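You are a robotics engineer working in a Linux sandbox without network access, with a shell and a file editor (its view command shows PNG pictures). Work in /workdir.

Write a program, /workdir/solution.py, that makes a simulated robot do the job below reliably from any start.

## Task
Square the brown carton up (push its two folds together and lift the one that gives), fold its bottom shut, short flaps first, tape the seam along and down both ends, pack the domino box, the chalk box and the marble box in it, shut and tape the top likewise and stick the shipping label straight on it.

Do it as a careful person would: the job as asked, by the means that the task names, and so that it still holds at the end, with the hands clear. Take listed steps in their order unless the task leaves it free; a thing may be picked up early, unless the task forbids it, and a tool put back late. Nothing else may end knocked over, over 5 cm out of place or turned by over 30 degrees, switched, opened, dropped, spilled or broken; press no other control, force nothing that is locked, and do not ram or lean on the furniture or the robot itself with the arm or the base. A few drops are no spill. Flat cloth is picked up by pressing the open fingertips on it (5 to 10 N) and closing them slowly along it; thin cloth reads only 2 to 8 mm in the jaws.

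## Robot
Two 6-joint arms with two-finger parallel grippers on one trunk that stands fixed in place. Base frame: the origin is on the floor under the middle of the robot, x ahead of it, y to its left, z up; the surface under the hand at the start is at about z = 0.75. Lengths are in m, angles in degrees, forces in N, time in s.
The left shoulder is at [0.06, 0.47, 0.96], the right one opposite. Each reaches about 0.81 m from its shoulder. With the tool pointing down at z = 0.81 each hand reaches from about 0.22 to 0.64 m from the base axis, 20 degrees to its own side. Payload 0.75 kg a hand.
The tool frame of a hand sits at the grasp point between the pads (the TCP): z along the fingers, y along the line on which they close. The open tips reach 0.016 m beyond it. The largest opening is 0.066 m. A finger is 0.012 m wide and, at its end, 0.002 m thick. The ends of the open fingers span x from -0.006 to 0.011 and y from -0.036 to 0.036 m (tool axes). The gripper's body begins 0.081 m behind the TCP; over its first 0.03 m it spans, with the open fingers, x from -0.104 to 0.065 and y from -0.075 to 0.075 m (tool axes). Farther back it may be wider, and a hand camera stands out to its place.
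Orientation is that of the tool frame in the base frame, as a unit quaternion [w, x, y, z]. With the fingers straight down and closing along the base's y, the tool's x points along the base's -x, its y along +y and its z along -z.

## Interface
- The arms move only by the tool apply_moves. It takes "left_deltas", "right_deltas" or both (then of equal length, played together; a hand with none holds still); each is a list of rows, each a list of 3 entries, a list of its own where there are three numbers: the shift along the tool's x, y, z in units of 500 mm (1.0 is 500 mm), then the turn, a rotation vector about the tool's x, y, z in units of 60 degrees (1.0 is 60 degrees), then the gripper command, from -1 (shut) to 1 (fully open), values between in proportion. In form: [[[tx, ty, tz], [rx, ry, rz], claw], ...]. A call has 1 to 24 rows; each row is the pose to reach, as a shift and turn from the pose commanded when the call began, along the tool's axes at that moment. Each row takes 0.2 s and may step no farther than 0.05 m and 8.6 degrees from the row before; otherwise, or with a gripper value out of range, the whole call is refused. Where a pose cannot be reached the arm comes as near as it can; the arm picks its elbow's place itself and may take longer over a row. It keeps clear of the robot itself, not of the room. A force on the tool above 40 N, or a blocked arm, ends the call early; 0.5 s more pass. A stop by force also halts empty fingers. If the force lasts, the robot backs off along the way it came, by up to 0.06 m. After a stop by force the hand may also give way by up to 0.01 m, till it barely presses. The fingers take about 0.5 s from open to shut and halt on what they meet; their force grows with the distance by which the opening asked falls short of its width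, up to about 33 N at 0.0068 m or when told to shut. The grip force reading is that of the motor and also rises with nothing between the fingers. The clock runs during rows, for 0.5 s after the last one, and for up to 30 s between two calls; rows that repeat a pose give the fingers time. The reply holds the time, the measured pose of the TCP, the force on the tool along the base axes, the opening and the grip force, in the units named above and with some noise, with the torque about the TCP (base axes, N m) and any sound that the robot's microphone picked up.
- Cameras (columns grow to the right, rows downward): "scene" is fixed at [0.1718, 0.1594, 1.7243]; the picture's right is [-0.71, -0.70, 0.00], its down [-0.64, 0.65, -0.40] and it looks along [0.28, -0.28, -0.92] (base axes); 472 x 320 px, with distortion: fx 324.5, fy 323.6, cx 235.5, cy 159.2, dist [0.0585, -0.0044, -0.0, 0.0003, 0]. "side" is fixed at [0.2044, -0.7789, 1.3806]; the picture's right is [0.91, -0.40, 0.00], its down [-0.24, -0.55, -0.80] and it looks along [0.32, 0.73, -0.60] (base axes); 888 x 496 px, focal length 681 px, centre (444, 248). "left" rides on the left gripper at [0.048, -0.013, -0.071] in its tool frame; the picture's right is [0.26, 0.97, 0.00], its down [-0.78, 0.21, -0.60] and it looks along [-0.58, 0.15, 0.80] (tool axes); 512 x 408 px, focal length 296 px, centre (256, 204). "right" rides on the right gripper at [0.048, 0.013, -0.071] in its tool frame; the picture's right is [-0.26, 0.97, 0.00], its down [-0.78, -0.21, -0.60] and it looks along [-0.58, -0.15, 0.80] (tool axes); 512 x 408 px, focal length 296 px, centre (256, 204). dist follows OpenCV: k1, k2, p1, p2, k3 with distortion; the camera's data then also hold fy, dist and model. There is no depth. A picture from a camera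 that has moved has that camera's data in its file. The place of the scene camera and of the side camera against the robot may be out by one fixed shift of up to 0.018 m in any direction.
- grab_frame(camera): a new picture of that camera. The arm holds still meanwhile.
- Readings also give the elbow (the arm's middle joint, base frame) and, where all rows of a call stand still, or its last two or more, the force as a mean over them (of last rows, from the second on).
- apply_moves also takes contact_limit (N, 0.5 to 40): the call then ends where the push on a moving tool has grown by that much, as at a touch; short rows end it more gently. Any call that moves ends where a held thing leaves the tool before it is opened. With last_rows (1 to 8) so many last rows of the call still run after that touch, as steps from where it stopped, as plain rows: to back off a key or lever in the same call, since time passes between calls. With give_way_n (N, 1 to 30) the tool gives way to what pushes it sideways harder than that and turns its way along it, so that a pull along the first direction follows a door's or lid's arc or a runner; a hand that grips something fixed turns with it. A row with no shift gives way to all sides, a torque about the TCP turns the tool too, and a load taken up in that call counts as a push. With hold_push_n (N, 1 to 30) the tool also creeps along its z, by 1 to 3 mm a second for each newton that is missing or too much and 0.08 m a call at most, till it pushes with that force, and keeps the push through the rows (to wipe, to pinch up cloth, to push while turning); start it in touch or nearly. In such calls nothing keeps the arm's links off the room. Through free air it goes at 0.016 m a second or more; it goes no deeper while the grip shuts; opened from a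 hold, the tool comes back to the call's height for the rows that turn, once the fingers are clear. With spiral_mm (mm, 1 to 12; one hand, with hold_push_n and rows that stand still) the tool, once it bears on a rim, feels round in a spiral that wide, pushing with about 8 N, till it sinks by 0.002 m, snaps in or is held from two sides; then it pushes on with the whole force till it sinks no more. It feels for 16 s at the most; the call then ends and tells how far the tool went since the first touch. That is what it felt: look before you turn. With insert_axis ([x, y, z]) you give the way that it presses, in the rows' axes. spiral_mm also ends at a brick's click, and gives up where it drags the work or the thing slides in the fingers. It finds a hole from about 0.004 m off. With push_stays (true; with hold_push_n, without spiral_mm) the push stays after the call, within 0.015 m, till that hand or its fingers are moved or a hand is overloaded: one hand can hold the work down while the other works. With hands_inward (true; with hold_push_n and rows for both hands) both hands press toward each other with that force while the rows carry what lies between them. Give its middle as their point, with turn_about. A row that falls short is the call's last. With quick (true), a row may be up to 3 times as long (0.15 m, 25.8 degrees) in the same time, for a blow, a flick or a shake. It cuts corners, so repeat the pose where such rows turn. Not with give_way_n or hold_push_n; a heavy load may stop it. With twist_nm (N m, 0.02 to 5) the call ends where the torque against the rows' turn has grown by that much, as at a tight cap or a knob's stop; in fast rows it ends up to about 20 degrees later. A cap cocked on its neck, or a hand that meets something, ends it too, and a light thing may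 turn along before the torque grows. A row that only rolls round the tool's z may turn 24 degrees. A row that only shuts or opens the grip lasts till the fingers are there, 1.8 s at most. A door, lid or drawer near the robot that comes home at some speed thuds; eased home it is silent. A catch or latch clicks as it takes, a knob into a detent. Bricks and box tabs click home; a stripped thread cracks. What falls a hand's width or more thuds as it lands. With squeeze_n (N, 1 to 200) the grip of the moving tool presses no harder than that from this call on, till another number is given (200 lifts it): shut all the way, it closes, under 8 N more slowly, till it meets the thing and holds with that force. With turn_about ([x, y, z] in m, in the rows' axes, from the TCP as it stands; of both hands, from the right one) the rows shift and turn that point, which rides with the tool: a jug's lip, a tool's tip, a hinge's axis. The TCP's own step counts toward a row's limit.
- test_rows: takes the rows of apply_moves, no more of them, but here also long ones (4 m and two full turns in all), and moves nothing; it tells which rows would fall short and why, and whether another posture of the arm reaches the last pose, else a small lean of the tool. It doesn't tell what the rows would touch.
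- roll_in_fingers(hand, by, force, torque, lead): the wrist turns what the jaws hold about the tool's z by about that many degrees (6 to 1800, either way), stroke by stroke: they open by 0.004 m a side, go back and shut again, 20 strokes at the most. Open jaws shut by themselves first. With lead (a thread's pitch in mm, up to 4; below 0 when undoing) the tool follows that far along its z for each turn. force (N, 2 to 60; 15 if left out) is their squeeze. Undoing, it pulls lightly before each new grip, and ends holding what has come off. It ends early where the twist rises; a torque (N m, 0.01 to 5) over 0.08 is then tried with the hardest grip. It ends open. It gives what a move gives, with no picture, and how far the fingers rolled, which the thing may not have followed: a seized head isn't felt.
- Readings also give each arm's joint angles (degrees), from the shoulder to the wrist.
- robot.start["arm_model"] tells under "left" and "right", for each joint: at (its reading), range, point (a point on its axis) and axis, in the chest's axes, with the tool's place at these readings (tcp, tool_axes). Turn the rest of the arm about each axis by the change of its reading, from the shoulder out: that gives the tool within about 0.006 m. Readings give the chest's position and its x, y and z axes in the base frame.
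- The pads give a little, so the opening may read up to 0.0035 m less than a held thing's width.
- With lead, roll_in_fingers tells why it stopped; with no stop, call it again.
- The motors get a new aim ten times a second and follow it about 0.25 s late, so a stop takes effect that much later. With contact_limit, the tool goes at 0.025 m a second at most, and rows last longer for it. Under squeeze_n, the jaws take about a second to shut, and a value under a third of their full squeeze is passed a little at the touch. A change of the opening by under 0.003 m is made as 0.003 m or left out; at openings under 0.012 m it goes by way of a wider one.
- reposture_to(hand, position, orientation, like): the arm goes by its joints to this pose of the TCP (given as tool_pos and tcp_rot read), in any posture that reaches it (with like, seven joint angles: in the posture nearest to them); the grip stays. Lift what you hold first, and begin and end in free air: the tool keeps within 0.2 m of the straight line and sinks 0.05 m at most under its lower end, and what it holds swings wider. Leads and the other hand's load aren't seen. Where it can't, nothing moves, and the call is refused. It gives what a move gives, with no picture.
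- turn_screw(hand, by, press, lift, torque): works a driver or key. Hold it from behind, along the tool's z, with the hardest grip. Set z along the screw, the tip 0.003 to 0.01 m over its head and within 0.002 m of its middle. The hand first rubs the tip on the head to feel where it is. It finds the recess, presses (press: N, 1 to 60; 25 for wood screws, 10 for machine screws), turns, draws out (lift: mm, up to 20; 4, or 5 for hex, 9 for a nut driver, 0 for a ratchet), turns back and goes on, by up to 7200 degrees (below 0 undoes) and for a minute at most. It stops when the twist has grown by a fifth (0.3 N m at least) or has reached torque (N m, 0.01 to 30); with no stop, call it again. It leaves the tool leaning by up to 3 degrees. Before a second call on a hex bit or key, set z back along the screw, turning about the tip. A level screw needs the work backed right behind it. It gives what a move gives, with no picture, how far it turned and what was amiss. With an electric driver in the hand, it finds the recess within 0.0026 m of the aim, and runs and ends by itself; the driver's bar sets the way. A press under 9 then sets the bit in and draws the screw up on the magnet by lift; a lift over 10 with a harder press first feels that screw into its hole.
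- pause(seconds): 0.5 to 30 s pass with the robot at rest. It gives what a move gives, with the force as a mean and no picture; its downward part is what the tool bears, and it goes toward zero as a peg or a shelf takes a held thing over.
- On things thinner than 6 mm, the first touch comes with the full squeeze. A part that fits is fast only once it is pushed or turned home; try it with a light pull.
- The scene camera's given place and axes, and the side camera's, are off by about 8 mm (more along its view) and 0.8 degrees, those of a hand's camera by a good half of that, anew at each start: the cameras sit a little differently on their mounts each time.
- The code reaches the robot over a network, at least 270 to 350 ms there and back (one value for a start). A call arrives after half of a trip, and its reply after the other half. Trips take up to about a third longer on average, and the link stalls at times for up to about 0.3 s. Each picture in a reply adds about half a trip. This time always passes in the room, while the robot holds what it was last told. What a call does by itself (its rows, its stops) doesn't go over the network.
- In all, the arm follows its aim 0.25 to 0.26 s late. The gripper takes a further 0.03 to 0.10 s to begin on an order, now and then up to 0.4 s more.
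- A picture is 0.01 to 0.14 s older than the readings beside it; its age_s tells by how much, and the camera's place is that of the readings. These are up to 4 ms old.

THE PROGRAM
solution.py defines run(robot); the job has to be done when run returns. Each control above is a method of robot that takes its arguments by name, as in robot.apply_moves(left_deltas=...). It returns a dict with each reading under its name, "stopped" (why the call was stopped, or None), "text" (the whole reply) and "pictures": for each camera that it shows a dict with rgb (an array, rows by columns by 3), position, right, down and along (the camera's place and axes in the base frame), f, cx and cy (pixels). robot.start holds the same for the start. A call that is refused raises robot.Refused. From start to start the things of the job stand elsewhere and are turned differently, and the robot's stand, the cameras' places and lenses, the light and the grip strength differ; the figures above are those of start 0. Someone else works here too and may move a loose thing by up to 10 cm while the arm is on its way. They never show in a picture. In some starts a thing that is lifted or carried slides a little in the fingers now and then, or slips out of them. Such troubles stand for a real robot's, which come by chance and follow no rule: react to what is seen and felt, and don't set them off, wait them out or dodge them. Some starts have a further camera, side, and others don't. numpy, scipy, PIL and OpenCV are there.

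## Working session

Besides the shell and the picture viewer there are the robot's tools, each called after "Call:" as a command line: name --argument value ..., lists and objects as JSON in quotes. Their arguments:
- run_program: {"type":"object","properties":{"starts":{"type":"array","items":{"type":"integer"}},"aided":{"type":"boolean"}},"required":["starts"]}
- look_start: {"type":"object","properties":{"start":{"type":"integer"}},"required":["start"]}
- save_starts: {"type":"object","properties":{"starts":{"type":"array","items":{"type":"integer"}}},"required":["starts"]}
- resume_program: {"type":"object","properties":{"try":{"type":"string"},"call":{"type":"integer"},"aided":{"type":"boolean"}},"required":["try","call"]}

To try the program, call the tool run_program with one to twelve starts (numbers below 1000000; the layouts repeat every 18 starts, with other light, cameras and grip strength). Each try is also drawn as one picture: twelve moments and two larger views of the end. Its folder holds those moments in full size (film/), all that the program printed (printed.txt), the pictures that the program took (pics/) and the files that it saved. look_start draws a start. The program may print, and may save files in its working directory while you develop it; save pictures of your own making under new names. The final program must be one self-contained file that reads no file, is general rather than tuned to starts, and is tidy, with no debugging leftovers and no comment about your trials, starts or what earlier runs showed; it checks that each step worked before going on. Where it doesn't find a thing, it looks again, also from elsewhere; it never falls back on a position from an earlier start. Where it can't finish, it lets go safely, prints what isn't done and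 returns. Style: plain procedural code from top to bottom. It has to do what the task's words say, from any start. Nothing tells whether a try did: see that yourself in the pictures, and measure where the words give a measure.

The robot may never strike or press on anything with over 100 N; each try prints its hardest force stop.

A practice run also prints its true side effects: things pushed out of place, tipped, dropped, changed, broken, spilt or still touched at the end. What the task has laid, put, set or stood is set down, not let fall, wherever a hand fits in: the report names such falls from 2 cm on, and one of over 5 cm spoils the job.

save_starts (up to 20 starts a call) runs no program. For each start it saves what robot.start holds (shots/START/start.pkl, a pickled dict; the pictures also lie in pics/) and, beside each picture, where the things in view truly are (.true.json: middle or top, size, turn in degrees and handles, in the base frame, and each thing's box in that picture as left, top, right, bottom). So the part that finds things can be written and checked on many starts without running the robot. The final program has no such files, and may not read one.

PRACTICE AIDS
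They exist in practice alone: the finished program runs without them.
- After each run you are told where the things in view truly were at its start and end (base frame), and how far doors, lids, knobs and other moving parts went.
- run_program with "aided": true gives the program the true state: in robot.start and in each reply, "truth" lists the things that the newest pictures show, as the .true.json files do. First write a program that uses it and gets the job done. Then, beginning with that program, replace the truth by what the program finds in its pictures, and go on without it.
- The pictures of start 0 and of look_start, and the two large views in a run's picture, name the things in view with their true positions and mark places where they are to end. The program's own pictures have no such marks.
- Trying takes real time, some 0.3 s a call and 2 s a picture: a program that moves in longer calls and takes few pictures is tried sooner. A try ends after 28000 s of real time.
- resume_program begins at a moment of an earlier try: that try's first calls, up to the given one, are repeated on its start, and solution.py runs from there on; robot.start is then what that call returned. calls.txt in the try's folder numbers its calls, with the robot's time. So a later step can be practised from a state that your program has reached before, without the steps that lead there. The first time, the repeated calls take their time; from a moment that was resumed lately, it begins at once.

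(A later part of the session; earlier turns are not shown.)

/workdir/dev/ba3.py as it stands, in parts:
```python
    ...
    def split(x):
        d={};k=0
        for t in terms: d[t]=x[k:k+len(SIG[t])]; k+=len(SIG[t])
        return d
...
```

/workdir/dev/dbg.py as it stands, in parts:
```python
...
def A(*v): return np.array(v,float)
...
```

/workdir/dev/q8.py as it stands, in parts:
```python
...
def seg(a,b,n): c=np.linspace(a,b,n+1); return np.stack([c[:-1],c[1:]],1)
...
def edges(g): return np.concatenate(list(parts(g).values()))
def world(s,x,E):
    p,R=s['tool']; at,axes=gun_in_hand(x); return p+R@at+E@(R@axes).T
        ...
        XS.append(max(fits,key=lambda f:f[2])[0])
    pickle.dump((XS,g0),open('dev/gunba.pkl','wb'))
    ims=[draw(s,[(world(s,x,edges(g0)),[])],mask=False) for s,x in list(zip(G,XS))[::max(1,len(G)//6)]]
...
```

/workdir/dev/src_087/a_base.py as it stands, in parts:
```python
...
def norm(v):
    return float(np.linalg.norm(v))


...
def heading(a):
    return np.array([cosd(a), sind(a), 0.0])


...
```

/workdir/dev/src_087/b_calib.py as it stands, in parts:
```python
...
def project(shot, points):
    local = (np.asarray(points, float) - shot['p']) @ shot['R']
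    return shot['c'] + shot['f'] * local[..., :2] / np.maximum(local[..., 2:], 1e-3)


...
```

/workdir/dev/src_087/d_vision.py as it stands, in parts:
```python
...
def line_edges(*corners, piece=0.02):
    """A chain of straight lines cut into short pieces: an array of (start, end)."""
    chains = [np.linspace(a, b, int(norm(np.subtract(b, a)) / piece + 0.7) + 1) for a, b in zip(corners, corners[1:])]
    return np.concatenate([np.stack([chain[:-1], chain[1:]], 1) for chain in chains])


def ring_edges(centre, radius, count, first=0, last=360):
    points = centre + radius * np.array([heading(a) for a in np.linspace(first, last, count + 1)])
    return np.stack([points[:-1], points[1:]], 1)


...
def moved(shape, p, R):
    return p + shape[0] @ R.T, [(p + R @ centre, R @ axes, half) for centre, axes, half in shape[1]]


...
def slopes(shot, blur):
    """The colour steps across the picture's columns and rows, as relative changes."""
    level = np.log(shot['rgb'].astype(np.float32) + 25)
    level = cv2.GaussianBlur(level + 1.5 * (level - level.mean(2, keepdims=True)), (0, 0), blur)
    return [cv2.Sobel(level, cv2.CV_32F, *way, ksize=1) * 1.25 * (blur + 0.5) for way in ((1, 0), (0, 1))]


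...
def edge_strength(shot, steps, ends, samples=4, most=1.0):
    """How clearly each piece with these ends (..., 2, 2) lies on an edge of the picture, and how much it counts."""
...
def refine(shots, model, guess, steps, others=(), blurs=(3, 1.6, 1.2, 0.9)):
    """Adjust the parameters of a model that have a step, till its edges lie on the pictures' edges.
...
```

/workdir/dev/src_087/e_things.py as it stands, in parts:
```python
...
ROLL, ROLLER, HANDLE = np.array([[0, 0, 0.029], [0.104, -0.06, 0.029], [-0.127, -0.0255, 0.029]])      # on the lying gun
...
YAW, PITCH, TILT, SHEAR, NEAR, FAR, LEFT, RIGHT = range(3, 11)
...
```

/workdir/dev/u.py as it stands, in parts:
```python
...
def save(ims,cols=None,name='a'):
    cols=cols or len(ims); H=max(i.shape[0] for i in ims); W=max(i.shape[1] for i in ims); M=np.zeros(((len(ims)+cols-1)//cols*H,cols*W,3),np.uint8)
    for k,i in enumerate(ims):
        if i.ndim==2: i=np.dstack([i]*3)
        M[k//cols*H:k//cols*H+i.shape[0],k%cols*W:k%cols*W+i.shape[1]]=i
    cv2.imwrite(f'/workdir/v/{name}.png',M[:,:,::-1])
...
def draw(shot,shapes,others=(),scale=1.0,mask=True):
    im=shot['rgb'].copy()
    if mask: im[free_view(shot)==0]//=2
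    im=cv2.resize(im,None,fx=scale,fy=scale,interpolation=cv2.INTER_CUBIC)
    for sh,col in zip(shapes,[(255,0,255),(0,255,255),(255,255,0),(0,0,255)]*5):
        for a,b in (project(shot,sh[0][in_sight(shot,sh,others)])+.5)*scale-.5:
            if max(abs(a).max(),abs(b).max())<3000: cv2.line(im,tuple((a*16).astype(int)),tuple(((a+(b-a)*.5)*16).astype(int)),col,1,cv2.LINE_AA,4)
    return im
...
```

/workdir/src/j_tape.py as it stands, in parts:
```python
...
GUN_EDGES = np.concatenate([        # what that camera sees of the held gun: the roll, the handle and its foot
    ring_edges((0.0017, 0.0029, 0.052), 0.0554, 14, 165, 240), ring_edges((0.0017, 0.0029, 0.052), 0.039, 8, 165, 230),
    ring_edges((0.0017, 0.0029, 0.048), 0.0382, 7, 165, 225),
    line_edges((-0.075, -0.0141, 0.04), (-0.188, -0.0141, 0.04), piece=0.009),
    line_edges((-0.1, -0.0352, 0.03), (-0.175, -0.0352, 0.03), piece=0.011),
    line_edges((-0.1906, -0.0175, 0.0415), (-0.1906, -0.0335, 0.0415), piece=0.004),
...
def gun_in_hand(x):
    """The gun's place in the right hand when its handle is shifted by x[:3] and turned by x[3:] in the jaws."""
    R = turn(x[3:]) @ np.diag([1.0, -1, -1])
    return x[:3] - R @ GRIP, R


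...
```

View /workdir/v/a.png

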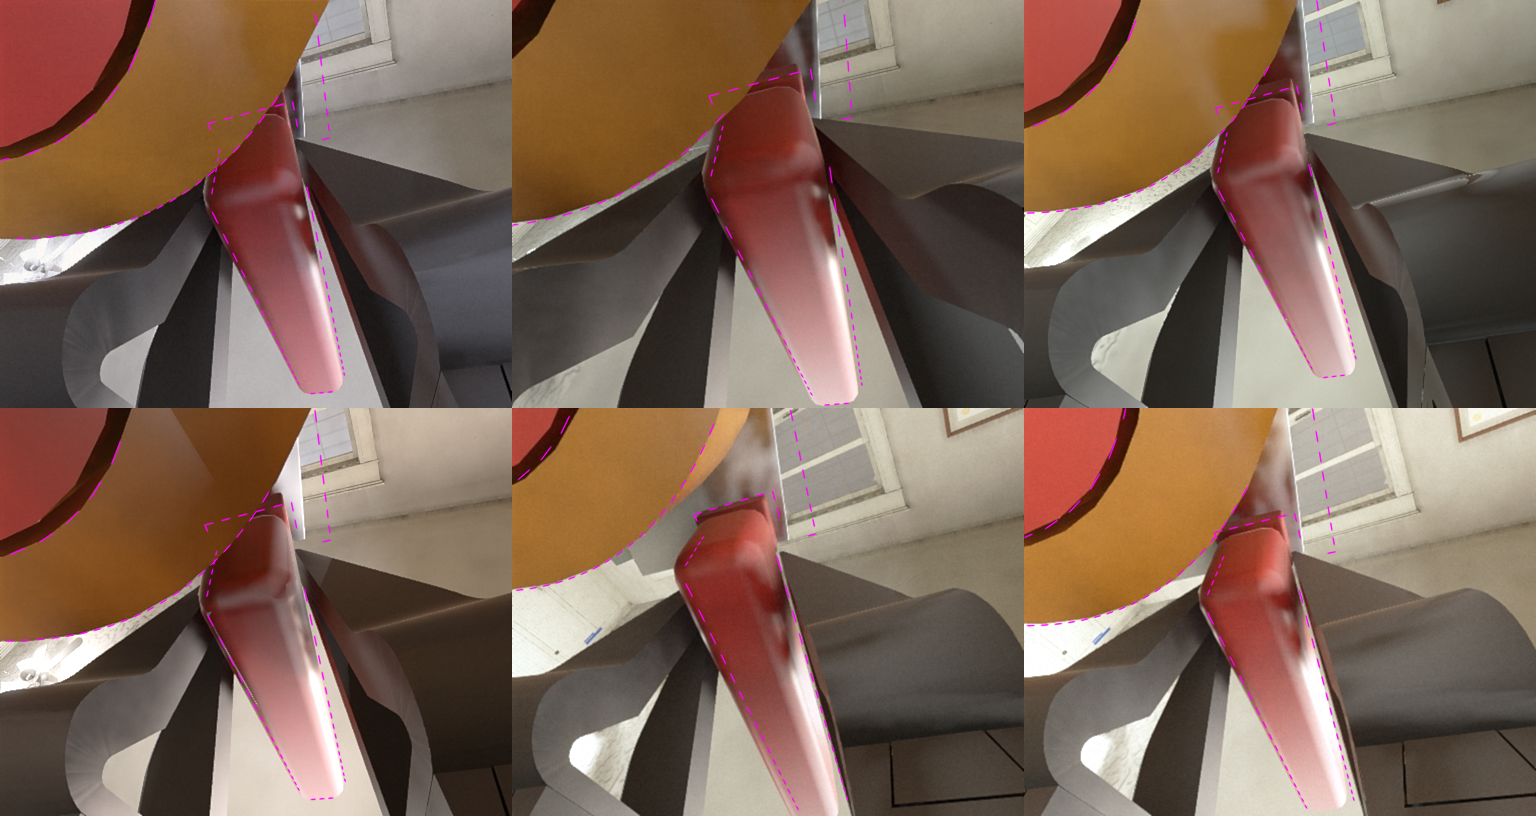

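```bash
cd /workdir && cat > dev/q9.py <<'EOF'
__name__='x'; exec(open('/workdir/dev/q8.py').read())
from scipy.sparse import lil_matrix
XS,g=pickle.load(open('dev/gunba.pkl','rb')); g=dict(g,py=-.0385,fyr=-.0355,hw=.012,px=-.077)
keep=[i for i,s in enumerate(G) if not s['run'].endswith('25') or s['t'][0]<-.4 and abs(XS[i][2])<.008]
G=[G[i] for i in keep]; XS=np.array([XS[i] for i in keep]); print(len(G))
SC=A(.001,.001,.001,1,1,1)
def vis(s,x,g,E):
    p,R=s['tool']; at,axes=gun_in_hand(x); eye=(R.T@(s['p']-p)-at)@axes
    m=E.mean(1); ok=np.ones(len(E),bool)
    for z in np.linspace(.008,g['cz'],6):
        f=(z-eye[2])/(m[:,2]-eye[2]); q=eye+f[:,None]*(m-eye)
        ok&=~((f<.98)&(np.hypot(q[:,0]-g['cx'],q[:,1]-g['cy'])<g['cr']+.0008))
    return ok
gv=np.array([g[n] for n in names]); gi=gv.copy()
for it,(blur,rng) in enumerate([(2.5,9),(2,7),(1.5,5),(1.2,3),(1,2),(1,2)]):
    g=dict(zip(names,gv)); E=edges(g); obs=[]
    for s,x in zip(G,XS):
        ends=project(s,world(s,x,E)); n=(ends[:,1]-ends[:,0])[:,::-1]*[1,-1]; n/=np.linalg.norm(n,axis=1)[:,None]
        off=np.arange(-rng,rng+.01,.25)
        tab,w=edge_strength(s,slopes(s,blur),ends[:,None]+off[:,None,None]*n[:,None,None],most=5)
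        k=tab.argmax(1); use=vis(s,x,g,E)&(w.min(1)>0)&(tab.max(1)/np.maximum(w.min(1),1e-3)>.7)&(k>0)&(k<len(off)-1)
        obs.append((use,ends.mean(1)+off[k][:,None]*n,n))
    def res(v):
        g=dict(zip(names,v[:len(names)]*.001)); E=edges(g).mean(1); out=[(v[:len(names)]-gi*1000)/np.array([.3 if n in('hx0','hz','cz','fz','pz') else 3 for n in names])*.3]
        for k,(s,(use,q,n)) in enumerate(zip(G,obs)):
            y=v[len(names)+6*k:][:6]; x=y*SC
            out.append(np.r_[((project(s,world(s,x,E))-q)*n).sum(1)[use],(y[4]+s['t'][0])/.5,y[1]/2,y[3]/3,y[5]/2])
        return out
    v=np.r_[gv*1000,(XS/SC).ravel()]; L=[len(r) for r in res(v)]; J=lil_matrix((sum(L),len(v)),dtype=int); J[:,:len(names)]=1; o=L[0]
    for k,l in enumerate(L[1:]): J[o:o+l,len(names)+6*k:len(names)+6*k+6]=1; o+=l
    r=least_squares(lambda v:np.concatenate(res(v)),v,jac_sparsity=J,loss='soft_l1',f_scale=.6,max_nfev=25)
    gv=r.x[:len(names)]*.001; XS=r.x[len(names):].reshape(-1,6)*SC
    print(it,'rms %.2f med %.2f'%(np.sqrt((r.fun**2).mean()),np.median(abs(r.fun))),dict(zip(names,np.round(gv*1000,1).tolist())))
g=dict(zip(names,gv)); pickle.dump((G,XS,g),open('dev/gunba2.pkl','wb'))
for s,x in zip(G,XS): print(s['run'],s['n'],np.round(x/SC,1),'true %.1f'%s['t'][0])
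save([draw(s,[(world(s,x,edges(g)[vis(s,x,g,edges(g))]),[])],mask=False) for s,x in [(G[i],XS[i]) for i in (0,9,14,-6,-2,-1)]],3)
EOF
time python dev/q9.py
```

```text
27
0 rms 2.42 med 0.54 {'hx0': -192.0, 'hx1': -55.3, 'hz': 46.1, 'r': 11.4, 'hw': 11.9, 'fx': -56.2, 'fyl': -16.5, 'fyr': -35.6, 'fz': 17.6, 'py': -39.1, 'px': -76.7, 'pz': 4.5, 'cx': -3.5, 'cy': 1.1, 'cr': 49.4, 'cz': 50.5, 'hr': 34.2}
1 rms 1.89 med 0.54 {'hx0': -193.1, 'hx1': -56.2, 'hz': 44.8, 'r': 9.3, 'hw': 11.5, 'fx': -55.5, 'fyl': -17.6, 'fyr': -35.6, 'fz': 20.8, 'py': -39.0, 'px': -73.9, 'pz': 8.2, 'cx': -3.9, 'cy': 0.9, 'cr': 49.3, 'cz': 50.1, 'hr': 34.3}
2 rms 1.53 med 0.52 {'hx0': -192.1, 'hx1': -56.2, 'hz': 44.4, 'r': 10.6, 'hw': 11.5, 'fx': -55.5, 'fyl': -18.3, 'fyr': -36.1, 'fz': 21.6, 'py': -39.4, 'px': -75.0, 'pz': 6.9, 'cx': -3.9, 'cy': 0.6, 'cr': 50.0, 'cz': 49.5, 'hr': 34.9}
3 rms 1.04 med 0.42 {'hx0': -191.6, 'hx1': -59.3, 'hz': 44.6, 'r': 14.4, 'hw': 11.8, 'fx': -60.7, 'fyl': -18.1, 'fyr': -36.6, 'fz': 18.1, 'py': -39.9, 'px': -79.9, 'pz': 4.1, 'cx': -6.8, 'cy': 1.4, 'cr': 52.4, 'cz': 47.3, 'hr': 36.7}
4 rms 0.77 med 0.38 {'hx0': -191.4, 'hx1': -60.9, 'hz': 46.0, 'r': 15.7, 'hw': 11.8, 'fx': -63.3, 'fyl': -18.0, 'fyr': -36.9, 'fz': 17.6, 'py': -40.1, 'px': -82.3, 'pz': 3.9, 'cx': -8.0, 'cy': 1.6, 'cr': 53.7, 'cz': 48.0, 'hr': 37.7}
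5 rms 0.73 med 0.38 {'hx0': -191.3, 'hx1': -61.9, 'hz': 46.8, 'r': 16.1, 'hw': 11.8, 'fx': -64.9, 'fyl': -17.6, 'fyr': -37.0, 'fz': 17.1, 'py': -40.3, 'px': -83.4, 'pz': 4.0, 'cx': -8.3, 'cy': 1.9, 'cr': 54.7, 'cz': 48.6, 'hr': 38.6}
084_start17 180 [ 5.5 -0.5 -2.1 -0.6  5.5  0. ] true -4.5
084_start17 250 [ 5.5 -0.5 -1.9 -0.5  5.5  0. ] true -4.6
084_start17 540 [ 6.1 -0.5 -0.7 -0.   5.4  0. ] true -4.7
084_start9 177 [ 5.7 -0.7  2.  -0.8  1.3  0.3] true -1.4
084_start9 496 [ 5.4 -0.8  1.8 -1.1  2.6  0.4] true -2.4
086_start0 189 [ 3.4 -1.   1.5 -0.2  5.6  0.6] true -5.3
086_start0 491 [ 5.2 -0.8  0.6 -0.1  5.6  0.6] true -5.9
086_start1 157 [ 4.9  0.4 -0.5 -0.5  2.5  0.3] true -2.4
086_start1 471 [ 4.8  0.4 -1.5 -0.6  2.6  0.4] true -2.0
086_start3 180 [ 5.8  0.   1.6 -1.5  5.  -0.1] true -3.8
086_start3 468 [ 5.9 -0.   3.1 -0.9  5.7 -0.1] true -4.9
087_start20 194 [ 4.6 -0.3  1.1 -0.8  6.6  0.2] true -5.8
087_start20 515 [ 5.4 -0.2 -0.5 -0.9  6.9  0.2] true -5.6
087_start20 590 [ 7.7 -0.3  1.8 -0.1  5.3  0.2] true -4.8
087_start22 191 [ 5.8 -1.   4.1 -0.3  6.1  0.2] true -4.8
087_start23 212 [ 7.3 -0.8 -1.8 -0.7  6.5 -0.2] true -5.7
087_start25 212 [ 3.9  0.9 -1.4 -0.  -1.5 -0.2] true -1.3
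088_start25 212 [ 3.8  0.8  0.9 -0.1 -0.5 -1. ] true -1.2
088_start25 222 [ 5.5  0.8 -4.   2.7 -0.6 -0.7] true -1.1
089_start24 177 [ 7.5 -2.1 -6.  -2.4 12.1 -0.2] true -10.6
089_start24 180 [ 7.5 -2.1 -6.  -2.4 12.1 -0.2] true -11.0
089_start24 187 [10.9 -2.2 -4.7  2.4  7.  -0.7] true -5.4
089_start24 194 [13.4 -2.6 -4.2 -0.7  3.8 -0.7] true -3.6
090_start24 177 [ 6.3 -2.6 -2.1  0.6 11.6 -0.4] true -10.6
091_start24 177 [ 8.8 -2.1 -6.3 -3.2 10.2  0.1] true -9.2
092_start24 177 [ 9.4 -2.  -5.5 -2.1  6.   0.6] true -4.4
092_start24 200 [14.6 -2.6 -1.7 -0.1  6.3 -0.9] true -6.3<string>:11: RuntimeWarning: invalid value encountered in sqrt

real	0m14.909s
user	0m14.472s
sys	0m0.407s
```

View /workdir/v/a.png

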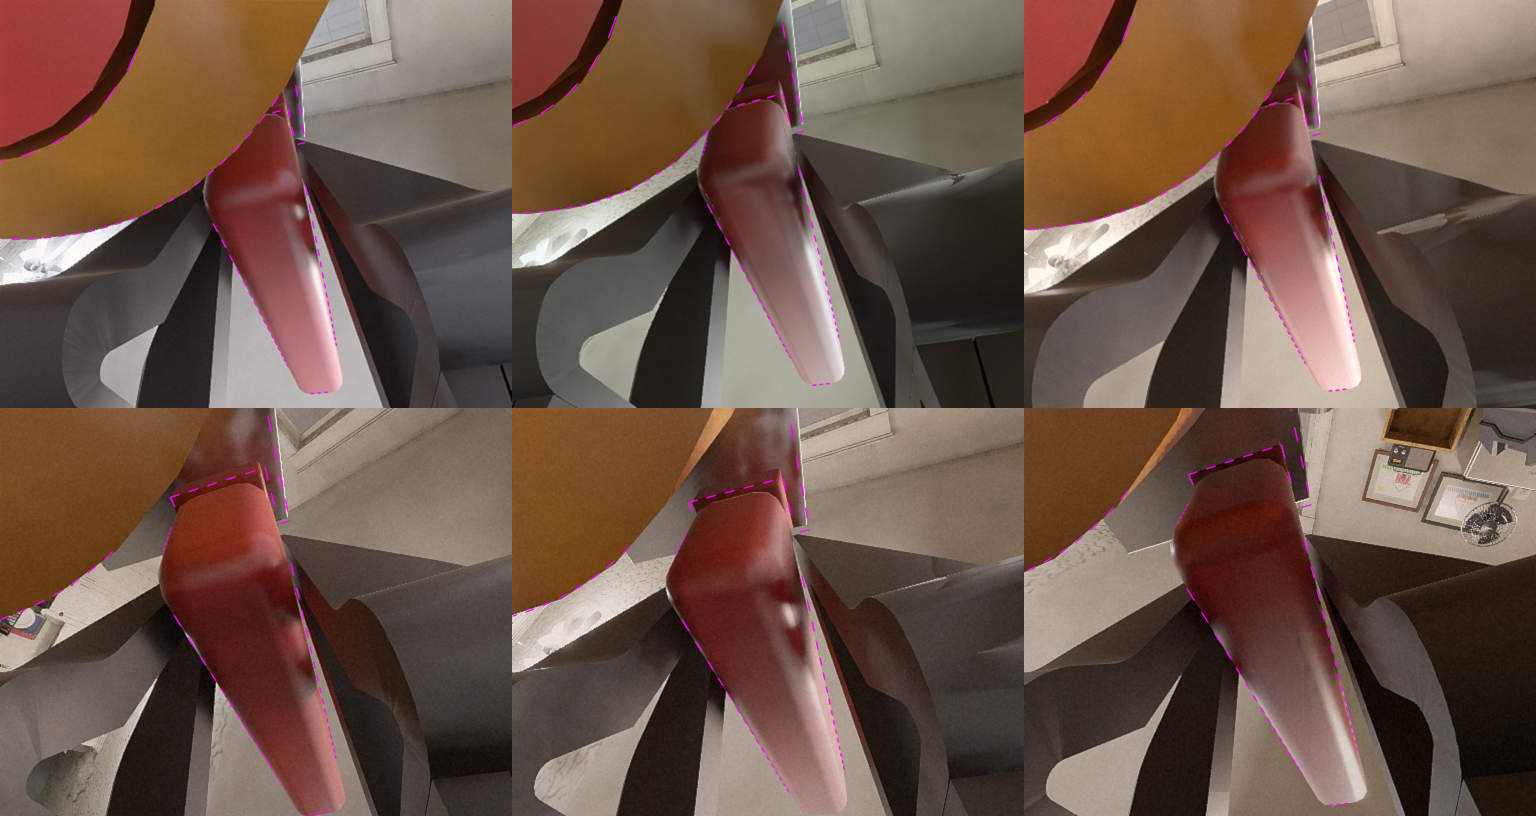

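```bash
cd /workdir && cat > dev/q10.py <<'EOF'
__name__='x'; exec(open('/workdir/dev/q8.py').read())
from scipy.sparse import lil_matrix
XS,_=pickle.load(open('dev/gunba.pkl','rb'))
keep=[i for i,s in enumerate(G) if not s['run'].endswith('25')]
G=[G[i] for i in keep]; XS=np.array([XS[i] for i in keep]); print(len(G))
SC=A(.001,.001,.001,1,1,1)
CH=dict(left=[(-63,-14,18),(-63,-13,35),(-70,-13,40),(-110,-14,40),(-186,-14,40)],right=[(-75,-35.2,32),(-110,-35.2,32),(-180,-35.2,32)],
        end=[(-190.6,-18.5,41.5),(-190.6,-32.5,41.5)],foot=[(-56.8,-14,12),(-56.8,-35,12)],plate=[(-35,-38.5,4),(-76,-38.5,4)])
NP=dict(left=[4,2,6,8],right=[5,8],end=[3],foot=[5],plate=[8])
gi=np.r_[np.concatenate([np.ravel(c) for c in CH.values()]),1.7,2.9,55.4,52,39]*.001
sig=np.r_[np.ones(len(gi)-5)*1.5,.5,.5,.5,.1,1]
def edges(v):
    o=0; E=[]
    for n,c in CH.items():
        P=v[o:o+3*len(c)].reshape(-1,3); o+=3*len(c); E+=[seg(a,b,k) for a,b,k in zip(P,P[1:],NP[n])]
    cx,cy,cr,cz,hr=v[-5:]
    return np.concatenate(E+[ring_edges((cx,cy,cz),cr,20,165,225),ring_edges((cx,cy,cz),hr,8,165,230)])
def vis(s,x,v,E):
    p,R=s['tool']; at,axes=gun_in_hand(x); eye=(R.T@(s['p']-p)-at)@axes; cx,cy,cr,cz,hr=v[-5:]
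    m=E.mean(1); ok=np.ones(len(E),bool)
    for z in np.linspace(.008,cz,6):
        f=(z-eye[2])/(m[:,2]-eye[2]); q=eye+f[:,None]*(m-eye)
        ok&=~((f<.98)&(np.hypot(q[:,0]-cx,q[:,1]-cy)<cr+.0008))
    return ok
gv=gi.copy(); N=len(gi)
for it,(blur,rng) in enumerate([(2.5,9),(2,8),(2,7),(1.5,6),(1.5,5),(1.2,4),(1.2,3),(1,2.5),(1,2)]):
    E=edges(gv); obs=[]
    for s,x in zip(G,XS):
        ends=project(s,world(s,x,E)); n=(ends[:,1]-ends[:,0])[:,::-1]*[1,-1]; n/=np.linalg.norm(n,axis=1)[:,None]
        off=np.arange(-rng,rng+.01,.25)
        tab,w=edge_strength(s,slopes(s,blur),ends[:,None]+off[:,None,None]*n[:,None,None],most=5)
        k=tab.argmax(1); use=vis(s,x,gv,E)&(w.min(1)>0)&(tab.max(1)/np.maximum(w.min(1),1e-3)>.7)&(k>0)&(k<len(off)-1)
        obs.append((use,ends.mean(1)+off[k][:,None]*n,n))
    def res(v):
        E=edges(v[:N]*.001).mean(1); out=[(v[:N]-gi*1000)/sig]
        for k,(s,(use,q,n)) in enumerate(zip(G,obs)):
            y=v[N+6*k:][:6]; x=y*SC
            out.append(np.r_[((project(s,world(s,x,E))-q)*n).sum(1)[use],(y[4]+s['t'][0])/.7,y[1]/2,y[3]/3,y[5]/2])
        return out
    v=np.r_[gv*1000,(XS/SC).ravel()]; L=[len(r) for r in res(v)]; J=lil_matrix((sum(L),len(v)),dtype=int); J[:,:N]=1; o=L[0]
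    for k,l in enumerate(L[1:]): J[o:o+l,N+6*k:N+6*k+6]=1; o+=l
    soft=lambda r:np.r_[r[:N],np.sign(r[N:])*np.sqrt(2*.36*(np.sqrt(1+r[N:]**2/.36)-1))]
    r=least_squares(lambda v:soft(np.concatenate(res(v))),v,jac_sparsity=J,max_nfev=30)
    gv=r.x[:N]*.001; XS=r.x[N:].reshape(-1,6)*SC
    print(it,'rms %.2f med %.2f'%(np.sqrt((r.fun**2).mean()),np.median(abs(r.fun))))
print(np.round(gv[:-5].reshape(-1,3)*1000,1).tolist(),np.round(gv[-5:]*1000,1))
pickle.dump((G,XS,gv),open('dev/gunba2.pkl','wb'))
for s,x in zip(G,XS):
    at,ax=gun_in_hand(x); print(s['run'],s['n'],np.round(x/SC,1),'true %.1f'%s['t'][0],np.round((at+ax@ROLLER)*1000-s['t'][2]))
save([draw(s,[(world(s,x,edges(gv)[vis(s,x,gv,edges(gv))]),[])],mask=False) for s,x in [(G[i],XS[i]) for i in (0,9,14,-6,-2,-1)]],3)
EOF
time python dev/q10.py
```

```text
24
0 rms 1.01 med 0.43
1 rms 0.94 med 0.43
2 rms 0.83 med 0.43
3 rms 0.79 med 0.44
4 rms 0.74 med 0.44
5 rms 0.71 med 0.43
6 rms 0.66 med 0.41
7 rms 0.60 med 0.37
8 rms 0.55 med 0.36
[[-60.4, -14.7, 18.5], [-63.0, -12.6, 36.8], [-69.2, -13.8, 40.7], [-109.5, -14.9, 42.2], [-186.0, -14.6, 42.0], [-75.0, -36.5, 31.7], [-109.0, -35.4, 26.2], [-180.0, -35.3, 31.8], [-190.9, -18.5, 42.3], [-191.2, -32.5, 41.7], [-58.2, -13.8, 13.4], [-57.7, -34.4, 15.9], [-35.3, -41.9, 4.5], [-75.9, -37.8, 4.3]] [ 1.5  3.1 55.7 52.  39.4]
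084_start17 180 [-3.7  1.2  1.7 -1.5  4.6 -0.2] true -4.5 [ 2.  7. -7.]
084_start17 250 [-3.7  1.2  1.9 -1.2  4.6 -0.3] true -4.6 [ 2.  7. -7.]
084_start17 540 [-3.3  0.7  3.4  0.   4.4 -0.2] true -4.7 [ 2.  7. -4.]
084_start9 177 [-3.7  0.9  5.1 -1.8  0.6  0.1] true -1.4 [-3.  1. -2.]
084_start9 496 [-3.9  1.3  5.2 -3.5  2.1  0.2] true -2.4 [-3.  2. -5.]
086_start0 189 [-5.   0.9  4.3 -1.2  5.   0.4] true -5.3 [  1.  -2. -15.]
086_start0 491 [-3.1  1.   3.6 -1.   5.4  0.3] true -5.9 [  1.   0. -15.]
086_start1 157 [-4.5  2.   2.8 -1.5  1.6  0. ] true -2.4 [ 1. -1. -9.]
086_start1 471 [-4.6  2.   1.8 -1.4  1.7  0. ] true -2.0 [  1.   0. -10.]
086_start3 180 [-3.2  1.   6.  -0.8  4.2 -0.4] true -3.8 [ -4.  -2. -10.]
086_start3 468 [-3.2  0.8  7.6 -0.5  5.  -0.2] true -4.9 [-4.  0. -9.]
087_start20 194 [-4.5  0.6  5.6 -0.6  5.8 -0. ] true -5.8 [-3. -4.  0.]
087_start20 515 [-3.8  0.8  3.9 -0.7  5.9 -0.1] true -5.6 [-4. -4. -1.]
087_start20 590 [-1.4  0.6  6.1  0.   4.6  0. ] true -4.8 [-3. -3.  2.]
087_start22 191 [-3.3  0.2  8.3 -0.   5.  -0.1] true -4.8 [-7. -2.  6.]
087_start23 212 [-1.9  1.4  1.9 -3.   5.7 -0.4] true -5.7 [-3. 13. -3.]
089_start24 177 [-1.3 -0.8  0.1 -3.4 11.8 -0.5] true -10.6 [-1. -7.  4.]
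089_start24 180 [-1.4 -0.7  0.1 -3.4 11.7 -0.5] true -11.0 [-3. -7.  6.]
089_start24 187 [ 1.4 -0.8 -0.1  1.2  5.6 -1.2] true -5.4 [-2. -6. 14.]
089_start24 194 [ 5.7 -0.5 -2.1  0.4  4.6 -0.4] true -3.6 [-3. -6. 10.]
090_start24 177 [-2.2 -1.1  2.5  1.4 10.3 -0.8] true -10.6 [-1. -8. 13.]
091_start24 177 [-0.  -0.9 -0.4 -4.2 10.1 -0.2] true -9.2 [-1. -8.  5.]
092_start24 177 [ 1.4 -0.5 -1.9 -1.8  6.1  0.6] true -4.4 [ 1. -5.  2.]
092_start24 200 [ 7.2 -0.2 -0.7  1.8  6.8 -0.7] true -6.3 [ 1. -5.  8.]
real	0m23.267s
user	0m22.856s
sys	0m0.392s
```

View /workdir/v/a.png

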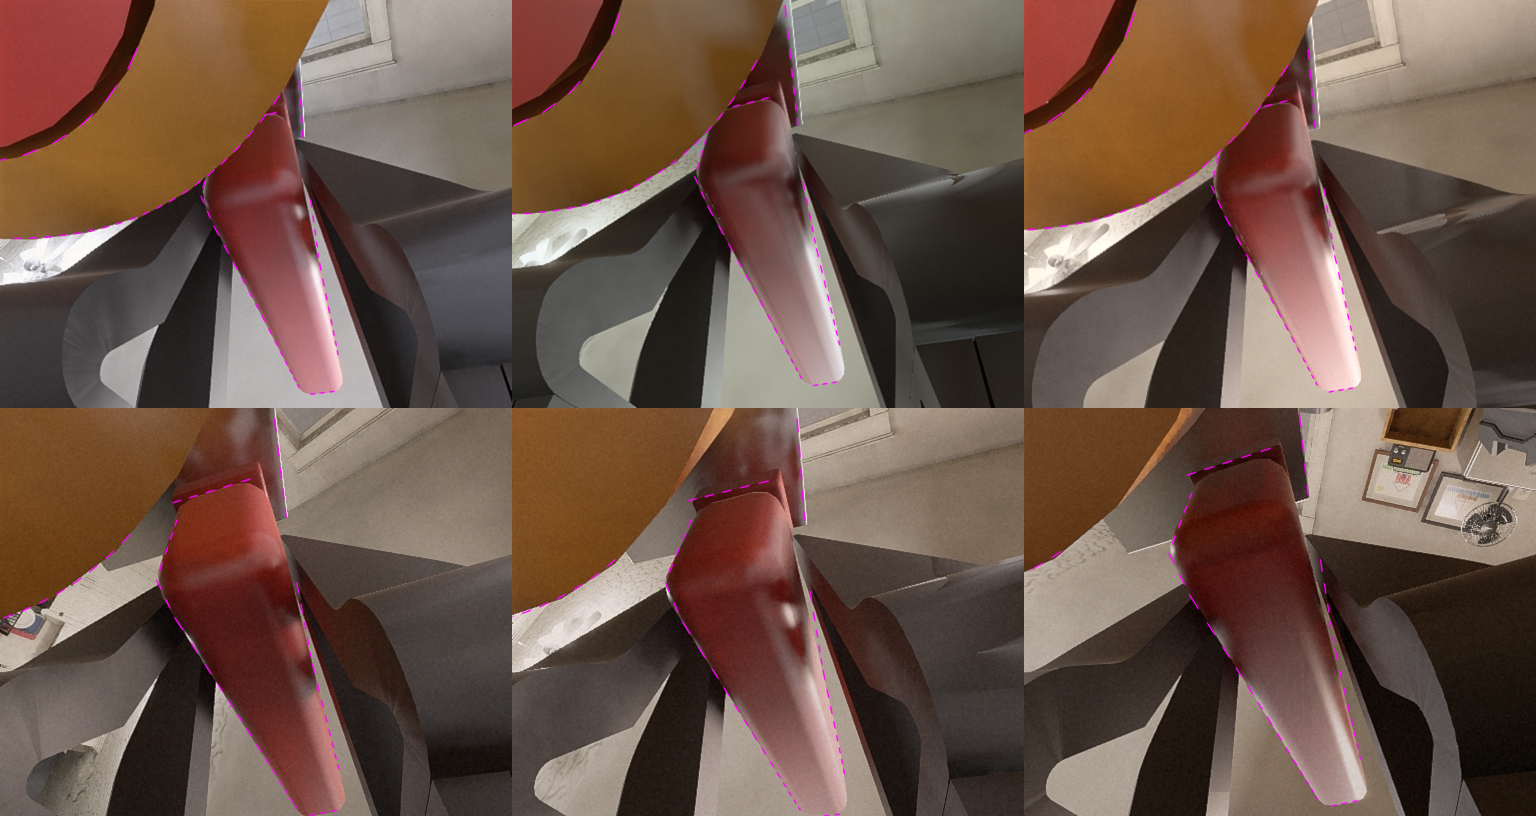

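```bash
cd /workdir && cat > dev/q11.py <<'EOF'
exec(open('/workdir/dev/u.py').read())
import sys
G=pickle.load(open('dev/gunshots.pkl','rb')); G=[s for s in G if s['t'][0]<5.5]
m=lambda *p:[A(*q)*.001 for q in p]
NEW=np.concatenate([ring_edges((0.0015, 0.003, 0.052), 0.0556, 16, 165, 230), ring_edges((0.0015, 0.003, 0.052), 0.0392, 8, 165, 230),ring_edges((0.0017, 0.0029, 0.048), 0.0382, 7, 165, 225),
 line_edges(*m((-60.4,-14.7,18.5),(-63,-12.6,36.8),(-69.2,-13.8,40.7),(-109.5,-14.9,42.2)),piece=.005),line_edges(*m((-109.5,-14.9,42.2),(-186,-14.6,42)),piece=.01),
 line_edges(*m((-95,-35.2,30),(-178,-35.3,31)),piece=.01),line_edges(*m((-191,-18,42.2),(-191,-33,41.8)),piece=.004),
 line_edges(*m((-57.5,-13.8,13),(-57.5,-35,13)),piece=.005),line_edges(*m((-35,-41.9,4.5),(-76,-37.8,4.3)),piece=.005)])
E=dict(old=GUN_EDGES,new=NEW)[sys.argv[1]]
for shot in G:
    p,R=shot['tool']; old=shot['run']<'089'
    def model(x):
        at, axes = gun_in_hand(x); return moved((E, []), p + R @ at, R @ axes)
    fits = [refine([shot], model, (slide-.004*old, 0, deep+.004*old, -1.5, 12-5*old - swung, 0), (0.0004, 0.0001, 0.0003, 0.2, 0.3, 0.15),
                   blurs=(4, 2.5, 1.6, 1)) for slide, deep, swung in product((-0.001, 0.005, 0.012), (-0.002, 0.002), (0,3,6,9))]
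    x,mm,tot=max(fits,key=lambda f:f[2]); at,ax=gun_in_hand(x); at2,ax2=gun_in_hand(x*[1,0,1,0,1,0])
    print(shot['run'],shot['n'],'piv %5.1f fit %5.1f'%(shot['t'][0],-x[4]),'lat %5.1f (%5.1f) len %5.1f'%((at+ax@ROLLER)[2]*1000-shot['t'][2][2],(at2+ax2@ROLLER)[2]*1000-shot['t'][2][2],(at+ax@ROLLER)[0]*1000-shot['t'][2][0]),'%.2f %.0f'%(mm,tot))
EOF
(python dev/q11.py old > /tmp/o.txt &  python dev/q11.py new > /tmp/n.txt; wait); paste /tmp/o.txt <(cut -c27- /tmp/n.txt)
```

```text
084_start17 180 piv  -4.5 fit  -4.2 lat  -4.9 ( -4.2) len   1.0 2.32 119	fit  -4.4 lat  -6.0 ( -4.8) len   1.5 2.27 164
084_start17 250 piv  -4.6 fit  -4.1 lat  -4.4 ( -3.7) len   1.4 2.32 119	fit  -4.4 lat  -6.0 ( -4.8) len   1.8 2.31 164
084_start17 540 piv  -4.7 fit  -4.1 lat  -3.1 ( -2.6) len   1.1 2.40 123	fit  -4.4 lat  -4.1 ( -3.6) len   1.6 2.37 169
084_start9 177 piv  -1.4 fit  -0.5 lat  -2.0 ( -0.5) len  -3.5 2.26 120	it  -0.6 lat  -2.0 ( -0.6) len  -3.0 2.33 172
084_start9 496 piv  -2.4 fit  -1.6 lat  -2.1 ( -0.6) len  -3.9 2.30 124	it  -1.6 lat  -2.0 ( -0.5) len  -3.5 2.25 168
086_start0 189 piv  -5.3 fit  -5.2 lat -16.4 (-15.5) len   0.7 2.14 74	it  -4.8 lat -14.0 (-12.9) len   0.3 2.29 127
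086_start0 491 piv  -5.9 fit  -4.5 lat -11.6 ( -9.6) len  -0.5 2.13 74	it  -4.7 lat -11.8 (-10.2) len   0.1 2.30 119
086_start1 157 piv  -2.4 fit   0.0 lat  -4.0 ( -3.6) len   0.4 2.22 104	it  -0.9 lat  -6.8 ( -5.8) len   0.7 2.30 156
086_start1 471 piv  -2.0 fit  -0.9 lat  -7.6 ( -7.1) len  -0.1 2.22 100	it  -1.3 lat  -9.0 ( -8.0) len   0.2 2.28 153
086_start3 180 piv  -3.8 fit  -4.1 lat -10.7 ( -9.7) len  -4.4 2.10 98	it  -4.2 lat -10.2 ( -9.5) len  -3.9 2.24 156
086_start3 468 piv  -4.9 fit  -4.9 lat  -8.7 ( -8.1) len  -4.6 2.32 113	it  -4.9 lat  -8.4 ( -7.8) len  -4.1 2.39 166
087_start20 194 piv  -5.8 fit  -5.5 lat   0.8 (  1.5) len  -4.2 2.30 120	fit  -5.7 lat   0.4 (  1.0) len  -3.7 2.30 168
087_start20 515 piv  -5.6 fit  -5.7 lat   0.1 (  0.9) len  -5.1 2.41 123	fit  -5.9 lat  -0.3 (  0.3) len  -4.5 2.41 169
087_start20 590 piv  -4.8 fit  -4.4 lat   2.0 (  2.6) len  -4.4 2.45 119	fit  -4.5 lat   2.1 (  2.7) len  -3.9 2.51 174
087_start22 191 piv  -4.8 fit  -5.0 lat   4.4 (  5.4) len  -7.9 2.11 96	fit  -5.1 lat   4.5 (  5.4) len  -7.3 2.16 148
087_start23 212 piv  -5.7 fit  -5.2 lat  -0.1 (  0.9) len  -3.3 2.07 100	fit  -5.6 lat  -2.5 ( -0.8) len  -2.8 2.12 147
087_start25 212 piv  -1.3 fit  -0.4 lat   2.6 (  3.6) len  -2.0 2.06 107	fit  -0.7 lat   3.1 (  3.3) len  -1.3 2.21 157
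087_start25 218 piv   1.8 fit   4.9 lat   8.5 (  9.1) len  -3.1 2.41 101	fit   1.6 lat   0.7 (  1.3) len  -1.4 2.27 156
087_start25 224 piv   3.7 fit   5.5 lat   5.2 (  6.5) len  -3.8 2.24 87	fit   4.7 lat   4.4 (  5.0) len  -2.7 2.28 139
087_start25 264 piv  -0.3 fit   0.1 lat   0.8 (  2.1) len  -2.9 2.04 98	fit   0.1 lat   2.2 (  3.0) len  -2.3 2.18 153
087_start25 270 piv   2.0 fit   1.4 lat  -1.5 ( -0.6) len  -2.2 2.08 91	fit   3.6 lat   3.1 (  2.4) len  -1.4 2.47 143
087_start25 276 piv   2.4 fit   2.8 lat   1.2 (  2.0) len  -1.4 2.17 83	fit   2.3 lat   1.1 (  1.7) len  -1.0 2.28 132
087_start25 323 piv  -4.1 fit  -1.1 lat   7.6 (  8.4) len  -2.9 2.29 123	fit  -1.7 lat   6.6 (  7.0) len  -2.2 2.38 177
087_start25 329 piv  -3.9 fit  -0.6 lat   9.7 ( 10.2) len  -3.8 2.30 120	fit  -1.7 lat   6.4 (  6.9) len  -3.2 2.40 174
087_start25 335 piv  -3.6 fit  -3.2 lat  -0.1 (  1.5) len  -3.8 2.32 118	fit  -3.4 lat   1.2 (  1.8) len  -2.9 2.41 170
088_start25 212 piv  -1.2 fit  -0.5 lat   1.4 (  2.5) len  -1.5 2.06 107	fit  -0.7 lat   2.3 (  2.5) len  -0.8 2.21 157
088_start25 222 piv  -1.1 fit  -0.5 lat   2.2 (  3.1) len  -3.0 2.01 104	fit   3.7 lat  14.9 ( 14.6) len  -3.6 2.29 153
088_start25 231 piv   1.0 fit   3.3 lat   3.3 (  3.8) len  -0.8 2.43 99	fit   1.8 lat   3.3 (  3.9) len  -1.0 2.30 156
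088_start25 240 piv   4.6 fit   4.9 lat   1.6 (  2.1) len  -0.9 2.10 82	fit   4.6 lat   1.6 (  2.0) len  -0.4 2.20 127
089_start24 177 piv -10.6 fit -11.8 lat   1.9 (  4.8) len  -1.6 1.73 54	fit -11.1 lat   7.3 ( 10.3) len  -2.3 2.06 106
089_start24 180 piv -11.0 fit  -9.1 lat  14.3 ( 16.4) len  -2.6 1.70 56	fit -11.3 lat   7.8 (  9.9) len  -2.7 2.06 102
089_start24 187 piv  -5.4 fit  -5.7 lat  12.3 ( 12.6) len  -2.8 2.53 79	fit  -6.0 lat  12.3 ( 11.3) len  -1.9 2.62 126
089_start24 194 piv  -3.6 fit  -3.1 lat  13.5 ( 14.8) len  -3.6 2.73 71	fit  -3.6 lat  13.4 ( 14.0) len  -3.0 2.69 110
089_start24 201 piv  -1.9 fit  -4.7 lat  -2.2 ( -1.1) len  -5.2 2.67 61	fit  -3.7 lat   2.2 (  3.6) len  -2.7 2.51 93
089_start24 208 piv   0.2 fit  -3.4 lat  -5.0 ( -4.1) len  -4.0 2.67 59	fit  -8.1 lat -13.6 (-12.5) len -18.2 1.81 89
089_start24 218 piv  -0.5 fit  -3.8 lat  -4.6 ( -3.6) len  -7.0 2.66 59	fit  -2.0 lat   3.5 (  4.3) len  -5.2 2.43 85
090_start24 177 piv -10.6 fit  -9.9 lat  13.2 ( 14.4) len  -2.4 1.90 66	fit  -9.8 lat  15.3 ( 15.7) len  -1.7 2.11 116
091_start24 177 piv  -9.2 fit -11.2 lat  -1.4 ( -0.1) len  -0.0 1.86 54	fit  -9.6 lat   7.0 ( 10.2) len  -2.1 2.03 101
092_start24 177 piv  -4.4 fit  -4.5 lat   6.6 (  8.6) len   0.1 2.01 56	fit  -5.1 lat   5.5 (  7.3) len   0.7 2.16 104
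092_start24 200 piv  -6.3 fit  -6.0 lat   9.6 ( 10.5) len  -0.4 2.52 79	fit  -6.0 lat  11.0 ( 11.1) len   0.4 2.52 116
```

```bash
cd /workdir && cat > dev/q12.py <<'EOF'
exec(open('/workdir/dev/u.py').read())
G=pickle.load(open('dev/gunshots.pkl','rb')); G=[s for s in G if s['t'][0]<5.5]
L=open('/tmp/n.txt').read().split('\n')
import re
for s,l in zip(G,L):
    f=pickle.load(open(f"runs/{s['run']}/shot_{s['n']:03d}.pkl",'rb'))
    lat=float(re.search(r'\(\s*(\S+)\)',l).group(1)); ln=float(re.search(r'len\s+(\S+)',l).group(1))
    c=f['things']['carton']; 
    line=[q for q in open(f"runs/{s['run']}/log.txt") if q.startswith('%d see_gun'%s['n'])][0]
    true=A(*map(float,re.search(r'carton\[(.*?)\]',line).group(1).replace(',',' ').split()))
    p,R=s['tool']; r=p+R@(s['t'][2]*.001+[ln*.001,0,lat*.001]); t=-heading(c[YAW]); w=heading(c[YAW]+90)
    est=A(t,w,Z)@(r-c[:3])*1000
    print(s['run'],s['n'],'piv %5.1f'%s['t'][0],'est-true',np.round(est-true),true)
EOF
python dev/q12.py; grep -n "def gtext" -A12 dev/dbg.py
```

```text
084_start17 180 piv  -4.5 est-true [-3. -1.  1.] [-155.    8.  132.]
084_start17 250 piv  -4.6 est-true [-1.  1. -2.] [-158.    6.  135.]
084_start17 540 piv  -4.7 est-true [-5. -0.  1.] [-153.   10.  130.]
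084_start9 177 piv  -1.4 est-true [ 5. -2.  6.] [-156.   25.  130.]
084_start9 496 piv  -2.4 est-true [ 0. -1.  5.] [-153.   20.  132.]
086_start0 189 piv  -5.3 est-true [ 3. -1. -0.] [-151.    9.  137.]
086_start0 491 piv  -5.9 est-true [ 0. -1.  1.] [-150.    9.  133.]
086_start1 157 piv  -2.4 est-true [ 8. -0.  3.] [-157.   21.  134.]
086_start1 471 piv  -2.0 est-true [ 3. -1.  2.] [-150.   17.  134.]
086_start3 180 piv  -3.8 est-true [ 1. -4.  1.] [-154.   15.  133.]
086_start3 468 piv  -4.9 est-true [ 2. -3.  2.] [-154.   15.  132.]
087_start20 194 piv  -5.8 est-true [ 7. -2.  5.] [-154.    7.  133.]
087_start20 515 piv  -5.6 est-true [ 4. -3.  4.] [-151.    6.  132.]
087_start20 590 piv  -4.8 est-true [4. 0. 2.] [-151.   11.  131.]
087_start22 191 piv  -4.8 est-true [ 8. -4. 10.] [-157.   15.  126.]
087_start23 212 piv  -5.7 est-true [-6. -0.  2.] [-159.    3.  128.]
087_start25 212 piv  -1.3 est-true [ 7.  0. -0.] [-160.   20.  137.]
087_start25 218 piv   1.8 est-true [ 7. -2. -0.] [-154.    4.   63.]
087_start25 224 piv   3.7 est-true [7. 3. 1.] [-154.   -6.   64.]
087_start25 264 piv  -0.3 est-true [7. 1. 2.] [-156.   23.  134.]
087_start25 270 piv   2.0 est-true [7. 1. 0.] [-152.    2.   62.]
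087_start25 276 piv   2.4 est-true [ 7. -1. -0.] [-153.   -3.   62.]
087_start25 323 piv  -4.1 est-true [7. 5. 3.] [-157.   23.  135.]
087_start25 329 piv  -3.9 est-true [7. 5. 3.] [-155.    2.   62.]
087_start25 335 piv  -3.6 est-true [ 7. -0.  2.] [-154.   -5.   62.]
088_start25 212 piv  -1.2 est-true [ 7. -0. -1.] [-157.   21.  138.]
088_start25 222 piv  -1.1 est-true [ 6. 12.  3.] [-158.   -4.   61.]
088_start25 231 piv   1.0 est-true [ 7.  2. -1.] [-156.    2.   56.]
088_start25 240 piv   4.6 est-true [ 7. -1. -1.] [-152.    4.   55.]
089_start24 177 piv -10.6 est-true [ 6. -4.  4.] [-154.    9.  133.]
089_start24 180 piv -11.0 est-true [ 6. -4.  4.] [-150.    4.   60.]
089_start24 187 piv  -5.4 est-true [ 5. -2.  3.] [-148.   20.   57.]
089_start24 194 piv  -3.6 est-true [4. 0. 3.] [-143.    3.   61.]
089_start24 201 piv  -1.9 est-true [  5. -10.   2.] [-148.    0.   58.]
089_start24 208 piv   0.2 est-true [ -7. -27.  10.] [-151.   19.   33.]
089_start24 218 piv  -0.5 est-true [  3. -10.   3.] [-133.   13.  -42.]
090_start24 177 piv -10.6 est-true [6. 2. 4.] [-153.    9.  133.]
091_start24 177 piv  -9.2 est-true [ 5. -4.  4.] [-153.   14.  131.]
092_start24 177 piv  -4.4 est-true [ 6. -5.  1.] [-151.   28.  133.]
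092_start24 200 piv  -6.3 est-true [ 7. -3. -0.] [-33.  -2.  65.]
57:def gtext():
58-    g=gtruth()
59-    if 'gun' in S['things'] or g is None or 'carton' not in S['things']: return ''
60-    p,R=pose('right'); r=g[0]+g[1]@ROLLER; m,t,w=seam(); c=ctruth()
61-    if c: m=c[0]+c[1]@A(-.075*cosd(c[2]),0,.075*sind(c[2])+.0015)
62-    return ' G piv%.0f inp%.0f tool%s carton%s'%(np.degrees(np.arcsin(g[1][:,0]@R[:,2])),np.degrees(np.arcsin(g[1][:,0]@R[:,1])),np.round(R.T@(r-p)*1000).astype(int),np.round(A(t,w,Z)@(r-m)*1000).astype(int))
63-def rep(tag):
64-    print(tag,DBG['n'],np.round(S['things']['carton'][:3]*1000),np.round(S['things']['carton'][3:11]),ctext()); mark(tag)
65-def rep(tag):
66-    print(tag,DBG['n'],np.round(S['things']['carton'][:3]*1000),np.round(S['things']['carton'][3:11]),ctext()); mark(tag)
67-def guarded(f):
68-    try: f()
69-    except Failed as e: print('FAILED',e,[(x.name,x.lineno) for x in traceback.extract_tb(e.__traceback__)][1:]); mark('failed')
```

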